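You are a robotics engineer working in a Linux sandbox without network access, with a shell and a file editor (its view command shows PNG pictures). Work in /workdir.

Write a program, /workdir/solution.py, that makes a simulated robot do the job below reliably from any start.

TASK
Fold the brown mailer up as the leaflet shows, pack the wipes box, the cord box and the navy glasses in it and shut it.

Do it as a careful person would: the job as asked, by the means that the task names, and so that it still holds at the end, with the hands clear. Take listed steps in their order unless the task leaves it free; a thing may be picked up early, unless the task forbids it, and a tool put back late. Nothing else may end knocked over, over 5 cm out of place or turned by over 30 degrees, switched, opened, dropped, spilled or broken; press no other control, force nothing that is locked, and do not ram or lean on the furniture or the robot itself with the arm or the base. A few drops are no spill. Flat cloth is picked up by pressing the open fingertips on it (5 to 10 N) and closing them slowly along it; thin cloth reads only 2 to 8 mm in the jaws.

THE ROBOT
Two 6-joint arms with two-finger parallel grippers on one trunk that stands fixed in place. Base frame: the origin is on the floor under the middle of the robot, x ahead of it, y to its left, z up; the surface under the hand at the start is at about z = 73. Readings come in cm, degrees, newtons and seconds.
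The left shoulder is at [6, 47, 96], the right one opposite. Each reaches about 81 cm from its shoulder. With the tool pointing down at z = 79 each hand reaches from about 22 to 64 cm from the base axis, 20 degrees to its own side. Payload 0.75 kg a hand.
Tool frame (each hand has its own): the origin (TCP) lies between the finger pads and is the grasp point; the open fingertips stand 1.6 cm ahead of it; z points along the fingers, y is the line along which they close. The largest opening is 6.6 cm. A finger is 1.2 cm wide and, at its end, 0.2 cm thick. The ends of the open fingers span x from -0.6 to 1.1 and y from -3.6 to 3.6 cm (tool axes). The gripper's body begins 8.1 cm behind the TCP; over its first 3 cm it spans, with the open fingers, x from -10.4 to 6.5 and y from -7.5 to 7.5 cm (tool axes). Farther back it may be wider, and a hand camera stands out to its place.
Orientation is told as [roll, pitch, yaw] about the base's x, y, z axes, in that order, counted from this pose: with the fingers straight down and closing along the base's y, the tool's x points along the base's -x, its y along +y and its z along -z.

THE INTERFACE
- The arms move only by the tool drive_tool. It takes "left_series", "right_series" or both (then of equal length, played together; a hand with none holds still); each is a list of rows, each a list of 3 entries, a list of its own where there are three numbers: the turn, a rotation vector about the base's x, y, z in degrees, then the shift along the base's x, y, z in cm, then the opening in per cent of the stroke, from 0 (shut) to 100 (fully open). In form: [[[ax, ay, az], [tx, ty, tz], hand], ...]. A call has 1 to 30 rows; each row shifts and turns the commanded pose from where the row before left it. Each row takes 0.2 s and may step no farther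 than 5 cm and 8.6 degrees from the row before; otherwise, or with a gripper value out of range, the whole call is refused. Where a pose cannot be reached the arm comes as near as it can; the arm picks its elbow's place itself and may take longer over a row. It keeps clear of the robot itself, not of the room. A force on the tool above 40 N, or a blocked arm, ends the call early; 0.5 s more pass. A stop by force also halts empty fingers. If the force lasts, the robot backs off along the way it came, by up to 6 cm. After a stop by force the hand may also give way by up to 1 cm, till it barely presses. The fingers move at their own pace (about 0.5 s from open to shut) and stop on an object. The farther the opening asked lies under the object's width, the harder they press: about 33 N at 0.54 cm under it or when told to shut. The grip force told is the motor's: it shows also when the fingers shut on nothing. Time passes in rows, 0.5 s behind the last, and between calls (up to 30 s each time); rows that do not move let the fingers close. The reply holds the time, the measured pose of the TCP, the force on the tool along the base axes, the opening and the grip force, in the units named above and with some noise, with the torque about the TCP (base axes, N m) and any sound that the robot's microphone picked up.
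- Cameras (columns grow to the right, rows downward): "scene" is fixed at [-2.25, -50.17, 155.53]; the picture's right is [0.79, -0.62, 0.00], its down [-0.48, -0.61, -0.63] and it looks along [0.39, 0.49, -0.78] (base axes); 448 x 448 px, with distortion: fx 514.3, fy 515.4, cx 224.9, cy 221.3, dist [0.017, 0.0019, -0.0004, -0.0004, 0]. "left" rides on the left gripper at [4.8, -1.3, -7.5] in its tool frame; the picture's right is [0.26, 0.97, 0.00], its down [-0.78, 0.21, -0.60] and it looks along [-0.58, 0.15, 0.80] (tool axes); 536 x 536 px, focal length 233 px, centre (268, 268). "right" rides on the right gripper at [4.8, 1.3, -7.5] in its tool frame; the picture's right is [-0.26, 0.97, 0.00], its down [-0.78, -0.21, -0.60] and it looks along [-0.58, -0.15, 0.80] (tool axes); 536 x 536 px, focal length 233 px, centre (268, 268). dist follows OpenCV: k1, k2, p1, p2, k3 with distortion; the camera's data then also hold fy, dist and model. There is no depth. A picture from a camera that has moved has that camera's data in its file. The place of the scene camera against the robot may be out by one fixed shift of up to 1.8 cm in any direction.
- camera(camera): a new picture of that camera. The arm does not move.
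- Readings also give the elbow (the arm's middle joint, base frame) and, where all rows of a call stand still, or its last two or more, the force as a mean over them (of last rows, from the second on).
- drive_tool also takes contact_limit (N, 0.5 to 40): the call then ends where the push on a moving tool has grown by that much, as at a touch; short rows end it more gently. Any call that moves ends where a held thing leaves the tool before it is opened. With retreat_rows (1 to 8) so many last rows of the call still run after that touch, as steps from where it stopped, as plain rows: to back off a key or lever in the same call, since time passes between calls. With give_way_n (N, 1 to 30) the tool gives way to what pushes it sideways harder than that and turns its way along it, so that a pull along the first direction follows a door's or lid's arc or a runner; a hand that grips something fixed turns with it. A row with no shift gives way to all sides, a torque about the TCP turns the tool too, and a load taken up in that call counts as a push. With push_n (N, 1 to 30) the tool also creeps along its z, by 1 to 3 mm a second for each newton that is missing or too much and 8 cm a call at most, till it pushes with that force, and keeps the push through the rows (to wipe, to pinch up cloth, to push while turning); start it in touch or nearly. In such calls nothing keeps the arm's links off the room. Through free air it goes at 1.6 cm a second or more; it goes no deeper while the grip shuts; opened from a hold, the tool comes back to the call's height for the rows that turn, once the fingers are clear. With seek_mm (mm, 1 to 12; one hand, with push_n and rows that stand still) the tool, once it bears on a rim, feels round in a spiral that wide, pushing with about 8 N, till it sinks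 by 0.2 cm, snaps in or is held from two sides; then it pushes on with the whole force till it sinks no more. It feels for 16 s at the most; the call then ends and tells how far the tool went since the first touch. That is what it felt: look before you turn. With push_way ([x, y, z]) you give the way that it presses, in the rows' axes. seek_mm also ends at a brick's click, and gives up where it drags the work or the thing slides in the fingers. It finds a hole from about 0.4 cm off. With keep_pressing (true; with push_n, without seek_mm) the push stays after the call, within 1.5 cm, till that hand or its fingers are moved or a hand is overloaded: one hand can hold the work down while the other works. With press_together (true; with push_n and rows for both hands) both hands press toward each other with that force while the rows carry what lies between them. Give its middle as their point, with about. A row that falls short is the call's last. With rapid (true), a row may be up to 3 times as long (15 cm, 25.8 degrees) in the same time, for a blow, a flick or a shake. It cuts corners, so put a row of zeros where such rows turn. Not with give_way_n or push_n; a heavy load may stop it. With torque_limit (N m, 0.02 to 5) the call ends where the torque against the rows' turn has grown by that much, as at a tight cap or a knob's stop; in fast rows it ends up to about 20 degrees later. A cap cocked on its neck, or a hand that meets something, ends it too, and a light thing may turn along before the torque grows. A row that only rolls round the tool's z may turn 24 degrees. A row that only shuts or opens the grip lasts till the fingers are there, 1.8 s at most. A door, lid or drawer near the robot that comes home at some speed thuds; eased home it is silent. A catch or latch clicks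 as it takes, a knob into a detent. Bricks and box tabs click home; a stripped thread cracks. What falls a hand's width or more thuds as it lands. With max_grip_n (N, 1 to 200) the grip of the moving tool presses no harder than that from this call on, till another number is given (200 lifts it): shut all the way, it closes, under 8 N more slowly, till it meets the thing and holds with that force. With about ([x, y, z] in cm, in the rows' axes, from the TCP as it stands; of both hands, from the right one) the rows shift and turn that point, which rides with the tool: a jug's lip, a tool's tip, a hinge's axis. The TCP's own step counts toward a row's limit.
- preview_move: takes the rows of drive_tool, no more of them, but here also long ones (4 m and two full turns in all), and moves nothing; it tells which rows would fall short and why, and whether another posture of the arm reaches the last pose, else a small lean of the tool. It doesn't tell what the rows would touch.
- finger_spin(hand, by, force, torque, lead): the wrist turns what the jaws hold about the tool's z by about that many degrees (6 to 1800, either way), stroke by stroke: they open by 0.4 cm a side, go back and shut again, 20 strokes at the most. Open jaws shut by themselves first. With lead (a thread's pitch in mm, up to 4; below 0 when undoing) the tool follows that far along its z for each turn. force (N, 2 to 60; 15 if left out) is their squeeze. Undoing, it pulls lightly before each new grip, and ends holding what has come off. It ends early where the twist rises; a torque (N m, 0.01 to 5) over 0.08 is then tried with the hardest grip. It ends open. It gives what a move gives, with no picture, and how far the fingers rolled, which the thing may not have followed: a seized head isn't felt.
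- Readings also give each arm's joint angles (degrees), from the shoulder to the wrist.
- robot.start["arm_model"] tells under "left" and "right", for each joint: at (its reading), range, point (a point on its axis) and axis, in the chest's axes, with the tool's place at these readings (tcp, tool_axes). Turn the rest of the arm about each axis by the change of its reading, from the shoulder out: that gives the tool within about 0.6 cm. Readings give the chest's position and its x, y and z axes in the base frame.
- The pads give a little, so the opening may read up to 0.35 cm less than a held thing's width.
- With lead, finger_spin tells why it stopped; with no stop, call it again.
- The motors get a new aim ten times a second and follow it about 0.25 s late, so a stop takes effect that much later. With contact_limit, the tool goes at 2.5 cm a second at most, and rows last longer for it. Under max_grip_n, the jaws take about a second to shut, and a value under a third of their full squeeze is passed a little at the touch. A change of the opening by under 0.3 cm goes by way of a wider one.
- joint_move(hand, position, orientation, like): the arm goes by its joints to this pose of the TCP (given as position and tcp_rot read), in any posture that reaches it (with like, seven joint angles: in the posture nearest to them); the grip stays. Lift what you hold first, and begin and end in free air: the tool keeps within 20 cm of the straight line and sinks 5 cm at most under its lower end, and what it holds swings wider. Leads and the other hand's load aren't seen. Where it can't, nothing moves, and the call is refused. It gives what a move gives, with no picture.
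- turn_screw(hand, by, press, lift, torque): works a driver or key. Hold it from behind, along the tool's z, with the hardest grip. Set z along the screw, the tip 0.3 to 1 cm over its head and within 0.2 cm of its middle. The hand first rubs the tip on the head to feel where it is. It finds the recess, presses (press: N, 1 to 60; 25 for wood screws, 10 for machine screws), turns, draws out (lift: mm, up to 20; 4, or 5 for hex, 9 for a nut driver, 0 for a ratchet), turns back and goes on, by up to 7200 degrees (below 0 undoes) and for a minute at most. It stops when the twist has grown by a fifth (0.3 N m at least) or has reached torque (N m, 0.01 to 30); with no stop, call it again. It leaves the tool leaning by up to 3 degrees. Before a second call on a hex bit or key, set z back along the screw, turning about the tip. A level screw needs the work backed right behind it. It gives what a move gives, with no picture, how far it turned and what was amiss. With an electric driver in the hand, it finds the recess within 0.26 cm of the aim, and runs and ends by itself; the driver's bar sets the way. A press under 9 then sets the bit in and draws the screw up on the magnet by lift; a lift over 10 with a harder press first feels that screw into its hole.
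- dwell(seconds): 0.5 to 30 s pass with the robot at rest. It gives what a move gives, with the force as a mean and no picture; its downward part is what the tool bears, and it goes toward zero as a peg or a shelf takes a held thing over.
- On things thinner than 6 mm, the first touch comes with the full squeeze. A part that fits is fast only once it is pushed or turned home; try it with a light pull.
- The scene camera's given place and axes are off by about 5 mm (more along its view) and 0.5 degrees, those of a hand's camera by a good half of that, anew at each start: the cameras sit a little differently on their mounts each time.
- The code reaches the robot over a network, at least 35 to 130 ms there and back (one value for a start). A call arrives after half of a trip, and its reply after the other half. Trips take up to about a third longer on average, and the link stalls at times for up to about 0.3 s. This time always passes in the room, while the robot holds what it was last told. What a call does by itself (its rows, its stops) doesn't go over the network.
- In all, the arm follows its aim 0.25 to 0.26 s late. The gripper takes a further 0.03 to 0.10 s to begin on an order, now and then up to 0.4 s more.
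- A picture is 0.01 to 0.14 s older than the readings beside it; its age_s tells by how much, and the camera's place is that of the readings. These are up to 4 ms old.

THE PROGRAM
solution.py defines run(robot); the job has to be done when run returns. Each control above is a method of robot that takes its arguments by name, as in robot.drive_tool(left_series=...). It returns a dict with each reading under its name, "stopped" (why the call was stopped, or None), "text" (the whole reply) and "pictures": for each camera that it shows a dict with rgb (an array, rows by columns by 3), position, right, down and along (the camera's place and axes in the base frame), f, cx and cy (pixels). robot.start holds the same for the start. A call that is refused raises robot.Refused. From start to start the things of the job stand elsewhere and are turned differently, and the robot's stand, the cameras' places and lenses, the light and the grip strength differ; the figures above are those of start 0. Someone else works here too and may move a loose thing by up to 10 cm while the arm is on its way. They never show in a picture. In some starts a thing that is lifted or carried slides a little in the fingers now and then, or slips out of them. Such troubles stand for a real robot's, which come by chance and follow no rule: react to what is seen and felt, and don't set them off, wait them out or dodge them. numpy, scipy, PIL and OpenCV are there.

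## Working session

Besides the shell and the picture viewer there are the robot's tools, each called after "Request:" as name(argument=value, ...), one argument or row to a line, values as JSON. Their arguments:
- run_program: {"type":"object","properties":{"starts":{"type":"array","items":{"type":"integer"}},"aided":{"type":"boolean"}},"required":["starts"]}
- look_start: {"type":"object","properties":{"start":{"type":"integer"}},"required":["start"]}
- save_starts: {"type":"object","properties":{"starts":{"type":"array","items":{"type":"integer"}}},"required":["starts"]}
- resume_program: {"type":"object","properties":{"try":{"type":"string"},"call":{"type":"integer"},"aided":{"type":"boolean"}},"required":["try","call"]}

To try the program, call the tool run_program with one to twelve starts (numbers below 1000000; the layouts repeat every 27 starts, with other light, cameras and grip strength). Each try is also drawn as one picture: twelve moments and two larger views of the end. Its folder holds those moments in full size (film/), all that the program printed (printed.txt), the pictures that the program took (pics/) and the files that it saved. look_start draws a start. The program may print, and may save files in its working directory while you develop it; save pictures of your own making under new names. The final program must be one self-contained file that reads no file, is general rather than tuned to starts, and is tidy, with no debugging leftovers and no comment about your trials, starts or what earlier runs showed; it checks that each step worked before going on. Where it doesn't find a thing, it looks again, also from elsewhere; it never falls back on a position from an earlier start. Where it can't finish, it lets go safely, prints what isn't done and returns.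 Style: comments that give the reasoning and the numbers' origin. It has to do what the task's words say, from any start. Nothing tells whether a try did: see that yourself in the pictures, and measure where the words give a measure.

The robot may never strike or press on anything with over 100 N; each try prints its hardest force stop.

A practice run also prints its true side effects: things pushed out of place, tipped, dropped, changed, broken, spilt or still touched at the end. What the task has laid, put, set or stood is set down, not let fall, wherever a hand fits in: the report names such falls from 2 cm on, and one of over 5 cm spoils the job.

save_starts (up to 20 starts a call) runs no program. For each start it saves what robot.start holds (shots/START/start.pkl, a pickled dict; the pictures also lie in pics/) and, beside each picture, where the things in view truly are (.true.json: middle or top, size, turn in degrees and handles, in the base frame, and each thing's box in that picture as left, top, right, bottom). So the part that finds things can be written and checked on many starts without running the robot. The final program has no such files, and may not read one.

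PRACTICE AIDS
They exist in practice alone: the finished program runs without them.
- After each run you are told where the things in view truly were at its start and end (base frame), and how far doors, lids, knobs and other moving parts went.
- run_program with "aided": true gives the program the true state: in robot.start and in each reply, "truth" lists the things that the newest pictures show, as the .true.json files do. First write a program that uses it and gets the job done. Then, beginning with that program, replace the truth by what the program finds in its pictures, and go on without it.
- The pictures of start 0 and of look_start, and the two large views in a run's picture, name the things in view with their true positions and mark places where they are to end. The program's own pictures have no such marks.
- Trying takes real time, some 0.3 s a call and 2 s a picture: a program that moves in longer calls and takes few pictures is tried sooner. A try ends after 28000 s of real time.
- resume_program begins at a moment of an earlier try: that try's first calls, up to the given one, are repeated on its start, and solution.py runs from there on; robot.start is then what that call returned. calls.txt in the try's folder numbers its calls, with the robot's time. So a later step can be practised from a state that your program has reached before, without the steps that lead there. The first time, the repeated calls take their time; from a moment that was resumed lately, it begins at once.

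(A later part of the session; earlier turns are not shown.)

```bash
cd /workdir; ls; wc -l src/*.py dev/*.py
```

```text
__pycache__
d
dev
mk
out
p
pics
runs
shots
solution.py
src
start0
   318 src/a_core.py
   128 src/b_model.py
   496 src/d_job.py
    17 dev/an.py
     8 dev/c1.py
    10 dev/c2.py
    24 dev/cal1.py
    24 dev/cal2.py
    23 dev/cal3.py
    66 dev/chk.py
    25 dev/dry.py
    13 dev/e01.py
    19 dev/e02.py
    22 dev/e03.py
    24 dev/e04.py
     9 dev/e05.py
    20 dev/e06.py
    25 dev/e07.py
    36 dev/e08.py
    18 dev/e09.py
    20 dev/e10.py
     8 dev/e11.py
    14 dev/e12.py
    19 dev/e13.py
    25 dev/e14.py
     8 dev/e15.py
    10 dev/e16.py
    17 dev/e17.py
    32 dev/e18.py
     7 dev/e19.py
    18 dev/e20.py
    14 dev/e21.py
    13 dev/e22.py
     5 dev/e23.py
     5 dev/e24.py
     8 dev/e25.py
    15 dev/e26.py
    10 dev/e27.py
    15 dev/e28.py
    23 dev/e29.py
    14 dev/e30.py
    22 dev/e31.py
     7 dev/e32.py
     5 dev/e33.py
     7 dev/e34.py
    52 dev/fit0.py
    42 dev/gen_cal.py
    39 dev/geo.py
    25 dev/lib0.py
   123 dev/lib1.py
    29 dev/mont.py
    20 dev/summ.py
    12 dev/tr.py
    22 dev/u.py
    58 dev/wrap.py
    34 dev/x5.py
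  2122 total
```

```bash
cd /workdir; cat src/a_core.py
```

```text
import itertools
import re
from collections import namedtuple

import cv2
import numpy as np
from scipy.ndimage import map_coordinates
from scipy.optimize import least_squares
from scipy.spatial.transform import Rotation

# ---------------------------------------------------------------- geometry
# Lengths are in cm, angles in degrees and forces in newtons throughout.

X, Y, Z = np.eye(3)
LEFT, RIGHT = 1, -1
SIDES = (LEFT, RIGHT)
NAME = {LEFT: "left", RIGHT: "right"}


class Trouble(Exception):
    """A step could not be done; the text says which."""


def vec(*values):
    return np.array(values, float)


def unit(v):
    return np.asarray(v, float) / np.linalg.norm(v)


def sin(angle):
    return np.sin(np.radians(angle))


def cos(angle):
    return np.cos(np.radians(angle))


def atan2(y, x):
    return np.degrees(np.arctan2(y, x))


def wrap(angle, period=360.0):
    return (angle + period / 2) % period - period / 2


def rot_x(a):
    c, s = cos(a), sin(a)
    return np.array([[1, 0, 0], [0, c, -s], [0, s, c]])


def rot_y(a):
    c, s = cos(a), sin(a)
    return np.array([[c, 0, s], [0, 1, 0], [-s, 0, c]])


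def rot_z(a):
    c, s = cos(a), sin(a)
    return np.array([[c, -s, 0], [s, c, 0], [0, 0, 1]])


def turn(rotation_vector):
    return Rotation.from_rotvec(rotation_vector, degrees=True).as_matrix()


def turn_of(matrix):
    return Rotation.from_matrix(matrix).as_rotvec(degrees=True)


def tool_axes(along, x_hint):
    """The tool's axes with the fingers along a direction and x as near to a hint as can be."""
    z = unit(along)
    x = unit(x_hint - z * (x_hint @ z))
    return np.column_stack([x, np.cross(z, x), z])


# ---------------------------------------------------------------- the arms
# Link lengths and joint ranges are those of robot.start["arm_model"].

ELBOW = vec(5.955, 0, 30)
FOREARM, HAND = 30.0, 19.97
TIP = 1.6                       # the fingertips stand this far ahead of the TCP
STROKE = 6.6
FLANGE = np.array([[0, 0, 1.0], [0, 1, 0], [-1, 0, 0]])
JOINT_LOW, JOINT_HIGH = vec(-175, -104, 2, -175, -105, -175), vec(175, 70, 178, 175, 126, 175)
# The joints are springs with friction. Measured as command minus reading: degrees lost to
# friction, degrees of sag per N m of weight, and degrees given per N m from outside.
FRICTION = vec(0.29, 0.62, 0.52, 0.07, 0.11, 0.29)
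SAG = vec(0, -0.11, -0.24, -1.2, -0.6, -0.8)
GIVE = vec(0.6, 0.22, 0.25, 0.72, 0.72, 1.0)

# A hand's goal: the point between the fingertips, the tool's axes, the opening, the force to exert.
Pose = namedtuple("Pose", "tip axes gap push", defaults=(np.zeros(3),))


def shoulder(side):
    return vec(6, 47 * side, 96)


def chain(side, q):
    """TCP, tool axes, and a point and the axis of each joint, at the joint angles q."""
    waist = rot_z(q[0])
    upper = waist @ rot_y(q[1])
    fore = upper @ rot_y(q[2] - 90)
    rolled = fore @ rot_x(q[3])
    hand = rolled @ rot_y(q[4]) @ rot_x(q[5])
    root = shoulder(side)
    elbow = root + upper @ ELBOW
    wrist = elbow + fore[:, 0] * FOREARM
    points = np.array([root, root, elbow, wrist, wrist, wrist])
    axes = np.array([Z, waist[:, 1], waist[:, 1], fore[:, 0], rolled[:, 1], hand[:, 0]])
    return wrist + hand[:, 0] * HAND, hand @ FLANGE, points, axes


def solve_joints(side, tcp, axes, near=None):
    """The joint angles for a pose: with the wrist bent down, or the way that is nearer to `near`."""
    reach = tcp - axes[:, 2] * HAND - shoulder(side)
    upper, bend = np.linalg.norm(ELBOW), atan2(ELBOW[0], ELBOW[2])
    span = min(np.linalg.norm(reach), upper + FOREARM - 1e-6)
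    lift = np.degrees(np.arccos((upper ** 2 + span ** 2 - FOREARM ** 2) / (2 * upper * span)))
    inner = np.degrees(np.arccos((upper ** 2 + FOREARM ** 2 - span ** 2) / (2 * upper * FOREARM)))
    arm = vec(atan2(reach[1], reach[0]), atan2(np.hypot(*reach[:2]), reach[2]) - lift - bend,
              180 - inner + bend)
    w = (rot_z(arm[0]) @ rot_y(arm[1] + arm[2] - 90)).T @ axes @ FLANGE.T
    wrist = vec(atan2(w[1, 0], -w[2, 0]), atan2(np.hypot(w[1, 0], w[2, 0]), w[0, 0]),
                atan2(w[0, 1], w[0, 2]))
    flipped = wrap(wrist * vec(1, -1, 1) + vec(180, 0, 180))
    if near is not None and abs(flipped - near[3:]).sum() < abs(wrist - near[3:]).sum():
        wrist = flipped
    return np.r_[arm, wrist]


def hand_parts(side, pose):
    """The hand as convex pieces, each by its corners: fingers, rail, motor block, camera, wrist."""
    def block(x, y, z):
        return np.array(list(itertools.product(x, y, z)), float)

    half = pose.gap / 2
    # Distance behind the tip, half width and thickness of a finger, as the cameras show them.
    finger = np.vstack([block((-width, width), (half, half + thickness), (-back,))
                        for back, width, thickness in ((0, 0.55, 0.2), (4, 1.7, 2.1), (6.6, 2.7, 2.85), (9.3, 2.8, 2.85))])
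    parts = (finger, finger * (1, -1, 1), block((-3, 3), (-7.5, 7.5), (-9.5, -13.6)),
             block((-10.8, -3), (-2.1, 2.1), (-10.6, -16.1)),
             block((3, 6.6), vec(-0.9, 0.9) - 1.3 * side, (-8.7, -11.1)), block((-3.2, 3), (-3, 3), (-13.6, -23.6)))
    return [part @ pose.axes.T + pose.tip for part in parts]


def hand_points(side, pose):
    """Points on the hand, about a centimetre apart."""
    share = np.linspace(0, 1, 8)[:, None, None, None]
    return np.vstack([(part[:, None] * share + part * (1 - share))[:, *np.triu_indices(len(part), 1)].reshape(-1, 3)
                      for part in hand_parts(side, pose)])


class Arm:
    """Turns true poses into the commands that bring a soft, slightly miscounted arm there."""

    def __init__(self, side, reading):
        self.side, self.name = side, NAME[side]
        self.miscount = np.zeros(6)     # true joint angles minus read ones
        self.shift = np.zeros(3)        # true place of the shoulder minus the given one
        self.drag = np.zeros(6)         # which way each joint last moved, from -1 to 1
        self.read(reading)
        self.goal = self.pose()
        self.resume()

    def read(self, reading):
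        angles = np.delete(reading[self.name + "_joint angles"], 2).astype(float)
        angles[[0, 3, 5]] *= -self.side
        self.read_tcp = vec(*reading[self.name + "_position"])
        self.read_axes = Rotation.from_euler(
            "xyz", reading[self.name + "_tcp_rot"], degrees=True).as_matrix() @ np.diag([-1, 1, -1])
        self.joints = solve_joints(self.side, self.read_tcp, self.read_axes, angles)
        self.opening = reading[self.name + "_opening"]
        self.force = vec(*reading.get(self.name + "_mean force", reading[self.name + "_wrist_force"]))

    def pose(self):
        """Where the hand truly is."""
        tcp, axes = chain(self.side, self.joints + self.miscount)[:2]
        return Pose(tcp + self.shift + axes[:, 2] * TIP, axes, self.opening)

    def is_free(self):
        """In free air a hand comes within 0.6 cm of its goal and reads under 5 N."""
        return np.linalg.norm(self.pose().tip - self.goal.tip) < 0.9 and np.linalg.norm(self.force) < 7

    def resume(self, push=np.zeros(3)):
        """Plan on from where the hand is, exerting that force."""
        self.goal = self.pose()._replace(gap=self.goal.gap, push=push)
        self.planned = self.joints
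        self.command = self.command_for(self.joints, push)

    def joints_for(self, pose, near=None):
        tcp = pose.tip - pose.axes[:, 2] * TIP - self.shift
        return solve_joints(self.side, tcp, pose.axes, near) - self.miscount

    def slack(self, pose):
        """How many degrees the joints keep from their ends, and the wrist from its dead point."""
        q = self.joints_for(pose)
        return min((q - JOINT_LOW).min(), (JOINT_HIGH - q).min(), q[2] - 14, q[4] - 14)

    def command_for(self, q, push):
        tcp, axes, points, pivots = chain(self.side, q)
        # Weight (N), centre and last carrying joint of the upper arm, the forearm and the hand.
        links = ((7.7, points[1] + 0.75 * (points[2] - points[1]), 1),
                 (7.3, points[2] + pivots[3] * 18.8, 2), (7.0, points[3] + axes @ vec(-2.2, 0, 9.8), 5))
        weight = sum((np.cross(centre - points, -load * Z) * pivots).sum(1) * (np.arange(6) <= last)
                     for load, centre, last in links) / 100
        outside = (np.cross(tcp + axes[:, 2] * TIP - points, push) * pivots).sum(1) / 100
        return chain(self.side, q + SAG * weight + FRICTION * self.drag + GIVE * outside)[:2]

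    def step(self, pose):
        """The turn and shift of the command that take the hand on to a pose close by."""
        q = self.joints_for(pose, self.planned)
        self.drag = np.clip(self.drag + (q - self.planned) / 0.06, -1, 1)
        before, self.command = self.command, self.command_for(q, pose.push)
        self.planned, self.goal = q, pose
        return turn_of(self.command[1] @ before[1].T), self.command[0] - before[0]

    def between(self, a, b, share):
        """A pose on the straight way from a to b.

        Wide turns follow the joints, which keeps the wrist clear of its dead point.
        """
        spin = turn_of(b.axes @ a.axes.T)
        axes = turn(spin * share) @ a.axes
        if self.swing(a, b) > 30:
            first, last = self.joints_for(a), self.joints_for(b)
            axes = chain(self.side, first + (last - first) * share + self.miscount)[1]
        return Pose(a.tip + (b.tip - a.tip) * share, axes, a.gap + (b.gap - a.gap) * share,
                    a.push + (b.push - a.push) * share)

    def swing(self, a, b):
        """How far the joint that turns most has to turn from a to b."""
        return abs(self.joints_for(b) - self.joints_for(a)).max()


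class Rig:
    """Both arms, moved together along lists of poses."""

    def __init__(self, robot):
        self.robot = robot
        self.arms = {side: Arm(side, robot.start) for side in SIDES}
        self.clicks = 0
        self.carrying = False

    def move(self, paths, pace=3.0, turn_pace=7.0, rest=0, free=False, **options):
        """Follow paths {side: poses} in step, at `pace` cm a row. False if the robot stopped short.

        With free, the hands end in free air, and their readings correct the planning.
        """
        paths = {side: [self.arms[side].goal, *([path] if isinstance(path, Pose) else path)]
                 for side, path in paths.items()}
        stages = []
        for index in range(1, max(map(len, paths.values()))):
            legs = {side: (path + path[-1:] * index)[index - 1:index + 1] for side, path in paths.items()}
            count = int(max(max(np.linalg.norm(b.tip - a.tip) / pace, np.linalg.norm(b.push - a.push) / 8,
                                self.arms[side].swing(a, b) / turn_pace)
                            for side, (a, b) in legs.items())) + 1
            stages += [{side: self.arms[side].between(a, b, k / count) for side, (a, b) in legs.items()}
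                       for k in range(1, count + 1)]
        stages += stages[-1:] * rest
        while stages:
            stages = self.play(stages, options)
        if stages is None:
            return False
        if free:
            if not all(self.arms[side].is_free() for side in paths):
                return False
            for side in paths:
                self.arms[side].resume()
        return True

    def play(self, stages, options):
        """Send as many stages as fit in one call. Gives those that remain, None if the way is barred."""
        rows, owners = {side: [] for side in stages[0]}, []
        for number, stage in enumerate(stages, 1):
            steps = {side: self.arms[side].step(pose) for side, pose in stage.items()}
            # A row may hold 8.6 degrees and 5 cm at the most, and a call 30 rows.
            parts = int(max(max(np.linalg.norm(spin) / 8.4, np.linalg.norm(shift) / 4.8)
                            for spin, shift in steps.values())) + 1
            for side, (spin, shift) in steps.items():
                opening = float(np.clip(stage[side].gap / STROKE * 100, 0, 100))
                rows[side] += [[(spin / parts).tolist(), (shift / parts).tolist(), opening]] * parts
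            owners += [number] * parts
            if len(owners) > 26:
                break
        reply = self.robot.drive_tool(**{NAME[side] + "_series": rows[side] for side in rows}, **options)
        self.clicks += reply["text"].count("click")
        still = {side: (arm.read_tcp, arm.read_axes) for side, arm in self.arms.items()
                 if all(np.linalg.norm(row[1]) < 0.01 for row in rows.get(side, ()))}
        for arm in self.arms.values():
            arm.read(reply)
        # A stop resets the commands of both hands, a pose out of reach that of the one.
        goals = {side: arm.goal for side, arm in self.arms.items()}
        reset = [arm for arm in self.arms.values()
                 if reply["stopped"] or arm.name + " hand out of reach" in reply["text"]]
        for arm in reset:
            arm.resume(-arm.force)
            arm.command = still.get(arm.side, arm.command)
        # Card that gives way between the fingers is taken for a lost load: both hands then go on.
        slid = re.search(r"stopped in row (\d+).*held thing left", reply["text"])
        if slid and not self.carrying:
            number = owners[min(int(slid[1]), len(owners)) - 1]
            return [{**goals, **stage} for stage in stages[min(number, len(stages) - 1):]]
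        return None if reset else stages[owners[-1]:]

    def place(self, paths, within=0.1, **options):
        """Move through free air, and correct until the readings agree with the last poses."""
        ends = {side: path if isinstance(path, Pose) else path[-1] for side, path in paths.items()}
        for _ in range(3):
            if not self.move(paths, free=True, **options):
                return False
            paths = {side: end for side, end in ends.items()
                     if np.linalg.norm(self.arms[side].pose().tip - end.tip) > within}
            if not paths:
                break
        return True
```

```bash
cd /workdir; cat src/b_model.py; cat dev/wrap.py dev/x5.py dev/e34.py
```

```text
# ---------------------------------------------------------------- the mailer
# Its own axes: u toward the lid, v to the left, z up, from the middle of the base on the table.
# The outlines were measured on pictures of the flat blank.

TABLE = 73.0
CARD = 0.3
HALF_DEPTH, HALF_WIDTH = 5.15, 9.83     # the base's creases
WALL = 6.3                              # from a wall's foot crease to its top
EAR_CREASE, WING_CREASE, TUCK_CREASE = 9.48, 8.7, 21.41
SIDE_END = 22.95                        # the free edge of an inner wall

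# A panel hangs on its parent by a crease that lies `at` from the middle in the direction `out`.
Panel = namedtuple("Panel", "parent out at outline")


def cut_blank():
    def box(u0, u1, v):
        return np.array([(u0, -v), (u1, -v), (u1, v), (u0, v)], float)

    panels = {
        "base": Panel(None, X, 0, box(-HALF_DEPTH, HALF_DEPTH, HALF_WIDTH)),
        "front": Panel("base", -X, HALF_DEPTH, box(-11.43, -HALF_DEPTH, EAR_CREASE)),
        "back": Panel("base", X, HALF_DEPTH, box(HALF_DEPTH, 11.45, EAR_CREASE)),
        "lid": Panel("back", X, 11.45, box(11.45, TUCK_CREASE, WING_CREASE)),
        "tuck": Panel("lid", X, TUCK_CREASE, np.array([
            (TUCK_CREASE, -8.1), (25.2, -8.1), (26.5, -7.55), (27.05, -6.2),
            (27.05, 6.2), (26.5, 7.55), (25.2, 8.1), (TUCK_CREASE, 8.1)])),
    }
    ear = np.array([(5.4, EAR_CREASE), (11.35, EAR_CREASE), (11.35, 11.3), (9.7, 14.1), (5.4, 14.1)])
    for side in SIDES:
        for name, parent, at, outline in (
                ("back ear", "back", EAR_CREASE, ear),
                ("front ear", "front", EAR_CREASE, ear[::-1] * (-1, 1)),
                ("outer", "base", HALF_WIDTH, [(-5.28, HALF_WIDTH), (5.28, HALF_WIDTH), (5.28, 16.12), (-5.28, 16.12)]),
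                ("top", ("outer", side), 16.12, [(-4.85, 16.12), (4.85, 16.12), (4.85, 16.82), (-4.85, 16.82)]),
                ("inner", ("top", side), 16.82, [(-4.85, 16.82), (4.85, 16.82), (4.7, SIDE_END), (-4.7, SIDE_END)]),
                ("wing", "lid", WING_CREASE, [(11.7, WING_CREASE), (20.95, WING_CREASE), (18.8, 13.95),
                                              (15.9, 13.95), (13.9, 12.7), (12.35, 10.9)])):
            panels[name, side] = Panel(parent, Y * side, at, (np.array(outline) * (1, side))[::side])
    return panels


PANELS = cut_blank()
CREASES = [name for name in PANELS if name != "base"]


def beyond(name, points):
    """How far points of the flat blank lie outside a panel; below zero within it."""
    outline = PANELS[name].outline
    edges = np.roll(outline, -1, 0) - outline
    normals = edges[:, ::-1] * (1, -1) / np.linalg.norm(edges, axis=1)[:, None]
    return (points[..., :2] @ normals.T - (outline * normals).sum(1)).max(-1)


def strip(side):
    """The three panels that are rolled into a side wall."""
    return ("outer", side), ("top", side), ("inner", side)


class Mailer:
    """Where the mailer lies, and how far each crease is folded."""

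    def __init__(self, x, y, yaw, angles=None):
        self.centre, self.yaw, self.axes = vec(x, y, TABLE), yaw, rot_z(yaw)
        self.angles = {**dict.fromkeys(CREASES, 0.0), **(angles or {})}

    def folded(self, angles):
        return Mailer(*self.centre[:2], self.yaw, {**self.angles, **angles})

    def frames(self):
        """For each panel, the turn and shift that take it from the flat blank to its place."""
        frames = {"base": (self.axes, self.centre)}
        for name in CREASES:
            panel = PANELS[name]
            angle = self.angles[name]
            fold = rot_y(-angle * panel.out[0]) if panel.out[0] else rot_x(angle * panel.out[1])
            pivot = panel.out * panel.at + Z * CARD / 2
            axes, origin = frames[panel.parent]
            frames[name] = axes @ fold, origin + axes @ (pivot - fold @ pivot)
        return frames

    def point(self, panel, u, v, z=CARD / 2):
        """Where a point of the flat blank now is, in the mailer's own axes."""
        axes, origin = self.frames()[panel]
        return (axes @ vec(u, v, z) + origin - self.centre) @ self.axes

    def distance(self, points):
        """How near the nearest of the points comes to the card."""
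        nearest = np.inf
        for name, (axes, origin) in self.frames().items():
            flat = (points - origin) @ axes
            nearest = min(nearest, np.hypot(np.maximum(beyond(name, flat), 0), flat[:, 2] - CARD / 2).min())
        return nearest - CARD / 2

    def pose(self, side, point, axes, gap=0.0, push=(0, 0, 0), spot=(0, 0, 0)):
        """A hand's pose from the mailer's axes, given for the left hand and mirrored for the right.

        `spot` is the part of the hand that is to be at the point, from between the fingertips.
        """
        mirror = np.diag([1.0, side, 1.0])
        frame = self.axes @ mirror
        return Pose(self.centre + frame @ (vec(*point) - axes @ vec(*spot)), frame @ axes @ mirror,
                    gap, frame @ vec(*push))

    def on(self, side, panel, point, axes, gap=0.0, push=(0, 0, 0)):
        """The same for a hand that rides on a panel: point and axes are those on the flat blank."""
        fold = self.axes.T @ self.frames()[panel][0]
        return self.pose(side, self.point(panel, *point), fold @ axes, gap, push)


def aim(heading, dip, roll=0.0):
    """Tool axes with the fingers toward a heading, dipped below the level, closing on the level.

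    The camera is then under the hand and its motor block on top; `roll` turns about the fingers.
    """
    return rot_z(heading) @ rot_y(dip) @ FLANGE @ rot_z(roll)


# ---------------------------------------------------------------- the things to pack

Thing = namedtuple("Thing", "name size")
WIPES = Thing("wipes box", (7.5, 5.0, 1.6))
CORD = Thing("cord box", (7.0, 4.5, 1.6))
GLASSES = Thing("navy glasses", (13.7, 4.7, 2.7))
THINGS = (WIPES, CORD, GLASSES)
Place = namedtuple("Place", "foot yaw")

# ================= dev only =================
import pickle, base64, zlib, traceback
np.set_printoptions(precision=2,suppress=True,linewidth=200)
class Spy:
    def __init__(s,robot,n0=0):
        s.r=robot; s.start=robot.start; s.Refused=robot.Refused; s.n=n0; s.log=[dict(robot.start,kind='start',n=n0)]; s.seen={}; s.note(robot.start); s.rig=None; s.job=None; s.states={}
    def note(s,r):
        s.cur={}
        for q in r.get('truth') or []: s.seen[q['name']]=q; s.cur[q['name']]=q
    def __getattr__(s,name):
        f=getattr(s.r,name)
        def g(**kw):
            r=f(**kw); s.n+=1; d=dict(r,kind=name,n=s.n); s.note(r)
            if s.rig: d['goal']={k:tuple(a.goal) for k,a in s.rig.arms.items()}
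            s.log.append(d)
            if name!='camera':
                ex=[l[:170] for l in r['text'].split('\n') if not l.startswith(('left_','right_','chest','time_s')) and 'joints allow' not in l and 'stops so far' not in l]
                if ex: print('  #',s.n,ex)
            return r
        return g
    def save(s): pickle.dump(s.log,open('log.pkl','wb')); pickle.dump(s.states,open('states.pkl','wb'))
    def tr(s):
        o=''
        q=s.cur.get('brown mailer')
        if q: o+=f" | M{q['centre']} {q['yaw']+90:.0f} t{q['tilt']}"
        for n,q in sorted(s.cur.items()):
            if 'now' in q and 'mailer' in n and abs(q['now'])>0.9: o+=f" {''.join(w[0] for w in n.split()[2:])}={q['now']:.0f}"
        return o
SPY=None; FRAME=[np.zeros(3),np.eye(3)]
def snap():
    j=SPY.job
    if j: SPY.states[SPY.n]=pickle.dumps(({k:a.__dict__ for k,a in j.arms.items()},j.mailer.__dict__ if j.mailer else None,{k:v for k,v in j.__dict__.items() if isinstance(v,(int,float,str,list,set))}))
def restore(j):
    SPY.job=j
    if 'STATE' not in globals(): return False
    A,M,O=pickle.loads(zlib.decompress(base64.b64decode(STATE)))
    for k in A: j.arms[k].__dict__.update(A[k]); j.arms[k].goal=Pose(*j.arms[k].goal)
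    if M: j.mailer=Mailer(0,0,0); j.mailer.__dict__.update(M); FRAME[:]=[j.mailer.centre,j.mailer.axes]
    j.__dict__.update(O); return True
Pose.__reduce__=lambda s:(tuple,(list(s),))
def rep(tag,*sides):
    snap()
    o=f'{SPY.n} {tag}:'; c,M=FRAME
    for k in sides:
        a=SPY.rig.arms[k]; p=a.pose()
        o+=f" {a.name[0]} p{(p.tip-c)@M} e{(p.tip-a.goal.tip)@M} F{(a.force@M).round()} g{a.opening}"
    print(' '.join((o+SPY.tr()).split()))
def run(robot):
    global SPY
    SPY=Spy(robot,globals().get('N0',0))
    try: main(SPY)
    except Trouble as e: rep('ABORT '+str(e),1,-1)
    finally: SPY.save()
def DBG(rig,rows):
    k=next(iter(rows)); a=rig.arms[k]; p0=a.read_tcp.copy(); f0=a.force
    r=rig.robot.drive_tool(**{NAME[k]+'_series':[[[0,0,0],[0,0,0],min(100,a.opening/6.6*100)]]*3})
    print('after stop: moved',vec(*r[a.name+'_position'])-p0,f0,r[a.name+'_wrist_force'],r[NAME[-k]+'_wrist_force'])
def setup5(robot):
    job=Job(robot); rig=robot.rig=job.rig
    L,R=rig.arms[1],rig.arms[-1]
    L.miscount=vec(-.38,.65,-.62,2.07,-.43,-1.45); L.shift=vec(-.55,-.12,.1)
    R.miscount=vec(.68,.66,-.37,-1.47,-.2,1.12); R.shift=vec(.06,.12,.33)
    L.resume();R.resume(); restore(job)
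    return job
def cam(*n):
    for c in n: SPY.camera(camera=c)
TN={'front':'front wall','back':'back wall','lid':'lid','tuck':'tuck flap'}
for s_ in SIDES: TN.update({(k,s_):NAME[s_]+' '+v for k,v in{'back ear':'back ear','front ear':'front ear','outer':'outer wall','top':'wall top','inner':'inner wall','wing':'lid wing'}.items()})
def true_mailer(T,old=None):
    ang=dict(old.angles) if old else {}
    ang.update({k:T['brown mailer '+v]['now'] for k,v in TN.items() if 'brown mailer '+v in T})
    if 'brown mailer' not in T: return old.folded(ang)
    q=T['brown mailer']; yaw=wrap(q['yaw']+90); c=vec(*q['centre'][:2]); ys=[yaw]; cs=[c]
    for k in('front','back',('outer',1),('outer',-1)):
        t=T.get('brown mailer '+TN[k])
        if t:
            o=PANELS[k].out*PANELS[k].at; d=vec(*t['pivot'][:2])-c; cs.append(c+d-(rot_z(yaw)@o)[:2])
            if k[0]=='outer': ys.append(yaw+wrap(atan2(d[1],d[0])-atan2(o[1],o[0])-yaw))
    return Mailer(*np.mean(cs,0),np.mean(ys),ang)
def look(self,*cams):
    T=dict(SPY.cur)
    for c in cams: cam(c); T.update(SPY.cur)
    self.mailer=true_mailer(T,self.mailer); FRAME[:]=[self.mailer.centre,self.mailer.axes]
Job.look=look
def need(job,k,lo):
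    job.look('left','right','scene'); snap(); print(SPY.n,'look',show(job.mailer))
    if job.mailer.angles[k]<lo: raise Trouble(f'{k} only {job.mailer.angles[k]}')
def show(m): return f'M{m.centre[:2]} {m.yaw:.1f} '+' '.join(f"{n if isinstance(n,str) else ''.join(w[0] for w in n[0].split())+NAME[n[1]][0].upper()}={a:.0f}" for n,a in m.angles.items() if abs(a)>2)
def find(self,thing):
    q=SPY.seen[thing.name]; return Place(vec(*q['centre'][:2],73),q['yaw'])
Job.find=find
import time
def main(robot):
    self=job=setup5(robot); job.look('scene')
    for n,c,y in(('wipes box',(56.7,-19.9),136),('cord box',(57.9,21.3),0)): SPY.seen[n]=dict(centre=c,yaw=y)
    for t in THINGS:
        t0=time.process_time(); job.pack(t); print(SPY.seen[t.name],time.process_time()-t0)
    job.look('left','right','scene'); rep(show(job.mailer))
```

```bash
cd /workdir; sed -n 1,260p src/d_job.py
```

```text
# ---------------------------------------------------------------- the job

CORNER = 0.55       # half the width of a fingertip


def backed(pose, distance):
    """The pose drawn back along the fingers, with no force."""
    return pose._replace(tip=pose.tip - pose.axes[:, 2] * distance, push=np.zeros(3))


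def raised(pose, height):
    return pose._replace(tip=pose.tip + Z * height, push=np.zeros(3))


def lowest_spot(axes, gap):
    """The corner of the fingertips that meets a level surface first."""
    return vec(-CORNER * np.tanh(30 * axes[2, 0]), -gap / 2 * np.tanh(30 * axes[2, 1]), 0)


def deck_distance(points):
    """The robot's deck ends at x = 17.6 and has its top at z = 83.3."""
    return np.maximum(points[:, 0] - 17.6, points[:, 2] - 83.3).min()


class Job:
    def __init__(self, robot):
        self.rig = Rig(robot)
        self.arms = self.rig.arms
        self.mailer = None

    # ------------------------------------------------------------ getting about

    def rest_pose(self, side):
        return self.mailer.pose(side, (-2, 21, 15), aim(-85, 60, -120), STROKE)

    def travel(self, targets, leave=8.0, approach=8.0, within=0.12):
        """Bring hands to poses in free air: back along the fingers, round the outside, and in."""
        paths = {}
        for side, target in targets.items():
            here = self.arms[side].goal
            first, last = backed(here, leave), backed(target, approach)
            middle = self.arms[side].between(first, last, 0.5)
            if np.linalg.norm(turn_of(first.axes @ last.axes.T)) > 35:
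                middle = middle._replace(tip=self.mailer.pose(side, (-2, 22, 13), last.axes).tip)
            paths[side] = [backed(here, 0), first, middle, last, target]
        if not self.rig.place(paths, within=within, pace=4.0):
            raise Trouble("an arm was stopped on its way")

    def go(self, paths, **options):
        if not self.rig.move(paths, **options):
            raise Trouble("an arm was stopped on its way")

    def hold_down(self, side, point, axes=aim(-90, 58, 180), gap=0.0, force=22.0):
        """Press the blank on the table with both fingertips."""
        pose = self.mailer.pose(side, (*point, CARD), axes, gap, spot=lowest_spot(axes, gap))
        self.travel({side: raised(pose, 0.8)}, within=0.2)
        self.rig.move({side: [pose, pose._replace(push=-force * Z)]}, pace=0.5)

    # ------------------------------------------------------------ folding

    def drag(self, target):
        """Slide the blank under two pressed fingertips."""
        def pressing(mailer, side):
            return mailer.pose(side, (along, 12, CARD + 0.2), aim(-90, 68, 180))

        start = self.mailer
        along = 8.0 if start.angles["back"] < 5 else 1.0
        self.travel({side: raised(pressing(start, side), 1) for side in SIDES}, leave=0, within=0.3)
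        paths = {}
        for side in SIDES:
            poses = [pressing(Mailer(*(start.centre + (target.centre - start.centre) * share)[:2],
                                     start.yaw + (target.yaw - start.yaw) * share), side)
                     for share in np.linspace(0, 1, 5)]
            way = poses[-1].tip - poses[-2].tip
            pull = 4.0 * way / (np.linalg.norm(way) + 0.05)
            paths[side] = [poses[0], poses[0]._replace(push=-10 * Z),
                           *(pose._replace(push=pull - 10 * Z) for pose in poses[1:]),
                           poses[-1]._replace(push=-10 * Z), raised(poses[-1], 1)]
        self.rig.move(paths, pace=0.7, free=True)
        self.mailer = target.folded(start.angles)

    def prise(self, side, crease, edge, inward, axes, angle, force):
        """Lift an edge that lies flat on the table, by the friction of a fingertip pushed against it.

        The hand turns half as far as the panel, or the edge would roll off the fingertip.
        """
        def at(point, push=(0, 0, 0), lift=0.0):
            fold, half = (Mailer(0, 0, 0, {crease: lift * share}) for share in (1, 0.5))
            return self.mailer.pose(side, fold.point(crease, *point), half.frames()[crease][0] @ axes, STROKE,
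                                    fold.frames()[crease][0] @ push, (CORNER, STROKE / 2, 0))

        arm = self.arms[side]
        start = vec(*edge, 0) - inward * 0.5
        self.travel({side: at(start + Z)}, approach=4)
        self.go({side: [at(start), at(start, -3 * Z)]}, pace=0.4)
        rep('touch', side)
        edge = vec(*edge, (arm.pose().tip - at(start).tip)[2])
        # The fingertip sticks on the table at first. Eased slowly, it slides to the edge before it rises.
        easing = [at(edge, force * inward + up * Z) for up in np.linspace(-8, 2.5, 12)]
        rising = [at(edge, force * inward + 2.5 * Z, lift) for lift in (*np.arange(0.5, 4, 0.5), *np.linspace(5, angle, 6))]
        self.go({side: easing + rising}, pace=0.4)
        rep('up', side)
        self.go({side: [at(edge, lift=angle), at(edge - 2 * inward, lift=angle)]}, pace=1.0, free=True)
        rep('off')

    def peg(self, side, back, front=0.0, depth=2.0):
        """The shut fingers behind the side edge of the tuck flap, with the back wall at an angle.

        With `front`, the blank is also tipped up about the front wall's crease.
        """
        pivot = vec(-HALF_DEPTH, 0, CARD / 2)
        bent = self.mailer.folded({"back": back})
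        point = pivot + rot_y(-front) @ (bent.point("lid", 23.4, 8.1, -1.2) - pivot)
        slope = back + front
        axes = aim(np.interp(slope, (10, 60), (-74, -85)), np.interp(slope, (0, 15, 100, 130), (42, 27, 27, 35)))
        pose = bent.pose(side, point, axes, spot=(0, 0, -2.0))
        pose = raised(pose, max(0.0, TABLE + 0.55 - pose.tip[2]))
        return pose._replace(tip=pose.tip + unit(pose.axes[:, 2] * (1, 1, 0)) * (depth - 2.0))

    def lift_lid(self, side=LEFT):
        self.hold_down(-side, (10, -1))
        self.look()
        self.prise(side, "lid", (20.4, 9.9), rot_z(22) @ -X, rot_z(22) @ rot_y(5) @ aim(-90, 55), 44, 11)

    def raise_back(self, side=LEFT):
        self.hold_down(-side, (-1.5, 3))
        self.look()
        angle = self.mailer.angles["back"]
        self.travel({side: self.peg(side, angle - 2, depth=-0.5)}, leave=3, approach=3)
        self.go({side: [self.peg(side, a, depth=2.4) for a in (angle - 2, angle + 6, angle + 15)]}, pace=0.7)
        rep('peg15', side)
        self.go({side: [self.peg(side, a, depth=2.4) for a in (30, 45, 60, 75)]}, pace=1.5)
        rep('peg', side)
        self.go({side: [self.peg(side, a) for a in (60, 45, 24)] + [self.peg(side, 24, depth=-2)]}, pace=2.0, free=True)
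        rep('peg off')

    def tip_blank(self, side=LEFT):
        self.hold_down(-side, (-7.0, 0.5))
        self.look()
        angle = self.mailer.angles["back"]
        self.travel({side: self.peg(side, angle - 5, depth=-2)}, leave=3, approach=3)
        way = [(angle - 5, 0), (50, 5), (65, 12), (65, 25), (65, 40)]
        self.go({side: [self.peg(side, *angles) for angles in way]}, pace=1.5)
        rep('tipped', *SIDES)
        self.go({side: [self.peg(side, *angles) for angles in ((50, 30), (angle - 8, 12), (angle - 8, 12, -3))]},
                pace=2.0, free=True)
        rep('off')

    def raise_front(self, side=LEFT):
        self.hold_down(-side, (2.5, 1.5))
        self.look()
        mailer, angle = self.mailer, self.mailer.angles["front"]

        def hook(angle, force=0.0, clear=0.0):
            radius, depth = (WALL, np.interp(angle, (25, 90), (min(1.2, start - 0.3), 1.2))) if angle < 105 else (5, 0)
            edge = mailer.folded({"front": angle}).point("front", -HALF_DEPTH - radius, 5.5, 0)
            return mailer.pose(side, edge - clear * X, rot_y(-4 - 0.15 * angle) @ aim(-90, 75, 180), STROKE,
                               force * unit((1, 0, np.interp(angle, (20, 90, 135), (0.4, 0, -1.5)))),
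                               (-CORNER, STROKE / 2 + 0.1, -depth))

        start = WALL * sin(angle)
        self.travel({side: hook(angle, clear=0.8)}, approach=4)
        self.go({side: [hook(angle, 5), hook(35, 7), hook(50, 6)]}, pace=0.5)
        self.go({side: [hook(65, 5), hook(80, 4), hook(95, 4), hook(115, 4), hook(135, 4)]}, pace=0.8, rest=2)
        rep('135', side)
        self.go({side: [hook(110), hook(85), hook(62, clear=0.8)]}, pace=1.5, free=True)
        rep('off')
        self.go({side: [hook(80, 2), hook(95, 4), hook(115, 4), hook(135, 4), hook(137, 20)]}, pace=0.8, rest=8)
        rep('135 hard', side)
        self.go({side: [hook(135), hook(110), hook(85), hook(62, clear=0.8), raised(hook(62, clear=0.8), 3)]}, pace=1.5, free=True)
        rep('off')

    def crease_back(self, side=LEFT):
        self.hold_down(-side, (0, 17.5), aim(-90, 45), STROKE)
        self.look()
        angle = self.mailer.angles["back"]
        self.travel({side: self.peg(side, angle - 5, depth=-2)}, leave=3, approach=3)
        self.go({side: [self.peg(side, a) for a in (angle - 5, 55, 70, 85, 100, 115, 130, 140)]}, pace=1.5)
        rep('140', *SIDES)
        self.go({side: [*(self.peg(side, a) for a in (130, 115, 100, 85, 70)), self.peg(side, 68, depth=-4)]},
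                pace=2.5, free=True)
        rep('off')

    def press_back(self, side=LEFT):
        self.look()
        mailer = self.mailer

        def press(angle, force=0.0, clear=0.0):
            v, heading, dip, roll = (np.interp(angle, (75, 100, 120, 140), row) for row in (
                (7.6, 6.8, 5.5, 5.5), (-110, -114, -122, -135), (32, 38, 48, 58), (0, 0, -6, -12)))
            axes = aim(heading, dip, roll)
            return mailer.pose(side, mailer.folded({"back": angle}).point("back", 10.6, v, -0.25) + clear * X, axes,
                               push=force * unit((-1, 0, np.interp(angle, (90, 135, 160), (0, -1.5, -3)))))

        def behind_lid(angle, depth=2.0, clear=0.0):
            point = mailer.folded({"back": 158, "lid": angle}).point("lid", 23.4, 8.1, 1.5 + clear)
            return mailer.pose(-side, point, aim(-94, 27), spot=(0, 0, -depth))

        self.travel({side: press(64, clear=1.8)}, leave=3, approach=7, within=0.3)
        self.go({side: [press(75, 1, 0.8), press(100, 2), press(120, 3), press(135, 5), press(146, 14), press(160, 21)]},
                pace=0.8, rest=2)
        rep('160', side)
        self.travel({-side: behind_lid(-14, -1, 0.8)}, approach=5, within=0.3)
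        self.go({-side: [behind_lid(-14, 2, 0.8), behind_lid(-35), behind_lid(-54)]}, pace=1.5)
        rep('lid', *SIDES)
        self.go({-side: [behind_lid(-35), behind_lid(-14, 2, 0.8), behind_lid(-14, -6, 0.8)]}, pace=2.5, free=True)
        rep('lid off', side)
        self.go({side: [press(150, 4), press(135, 2), press(120, 1), press(100), press(78, clear=1.2)]}, pace=1.2, free=True)
        rep('off', side)

    def fold_ear(self, side, end):
        name = ("back ear" if end > 0 else "front ear", LEFT)
        mailer = self.mailer

        def sweep(angle, radius, force=0.0):
            axes = (aim(np.interp(angle, (-30, 0, 90), (-100, -92, -75)), 40, -90) if end > 0 else
                    aim(-92, 48, -128))
            bent = mailer.folded({name: angle})
            point = bent.point(name, end * (HALF_DEPTH + 2.2), EAR_CREASE + radius, -0.4)
            inside = bent.point(name, end * (HALF_DEPTH + 2.2), EAR_CREASE + radius, 0.6)
            return mailer.pose(side, point, axes, push=force * (inside - point))

        angle = mailer.angles[name[0], side]
        start = sweep(angle - 5, 3.8)
        self.travel({side: start._replace(tip=start.tip + mailer.axes @ vec(1.8 * end, 0, 0))}, approach=6, within=0.3)
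        self.go({side: [sweep(a, 3.5, 2.5) for a in np.linspace(angle + 15, 90, 6)]}, pace=0.7)
        rep('90', side)
        self.go({side: [sweep(115, 3.2, 2.5), sweep(140, 3.0, 2.5), sweep(160, 3.0, 2.5)]}, pace=0.7)
        rep('160', side)
        self.go({side: [sweep(130, 3.0), sweep(95, 3.0), sweep(55, 3.2)]}, pace=1.0, free=True)
        rep('off')

    def hold_base(self, side):
        self.hold_down(side, (-0.3, 3.2), rot_x(-22) @ aim(0, 78, 180))

    def fold_ears(self, side):
        self.travel({side: self.rest_pose(side)}, approach=0, within=2)
        self.hold_base(-side)
        for end in (1, -1):
            self.look('scene', NAME[side])
            self.fold_ear(side, end)

    def right_wall(self, side, end):
        name = "back" if end > 0 else "front"
        mailer = self.mailer

        def push(angle, force=0.0, clear=0.0):
            point = mailer.folded({name: angle}).point(name, end * (HALF_DEPTH + 3.6), EAR_CREASE, -0.9 - clear)
            return mailer.pose(side, point, aim(-90, 31, -20), push=-end * force * X, spot=(0, 0, -1.5))

        self.travel({side: push(mailer.angles[name], clear=1.0)}, approach=5, within=0.3)
        self.go({side: [push(mailer.angles[name]), push(96, 3)]}, pace=0.5, rest=1)
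        rep('pushed', side)
        self.go({side: [push(84, clear=0.8)]}, pace=0.8, free=True)
        rep('off')

    def raise_side(self, side, scoop=True):
        mailer = self.mailer
```

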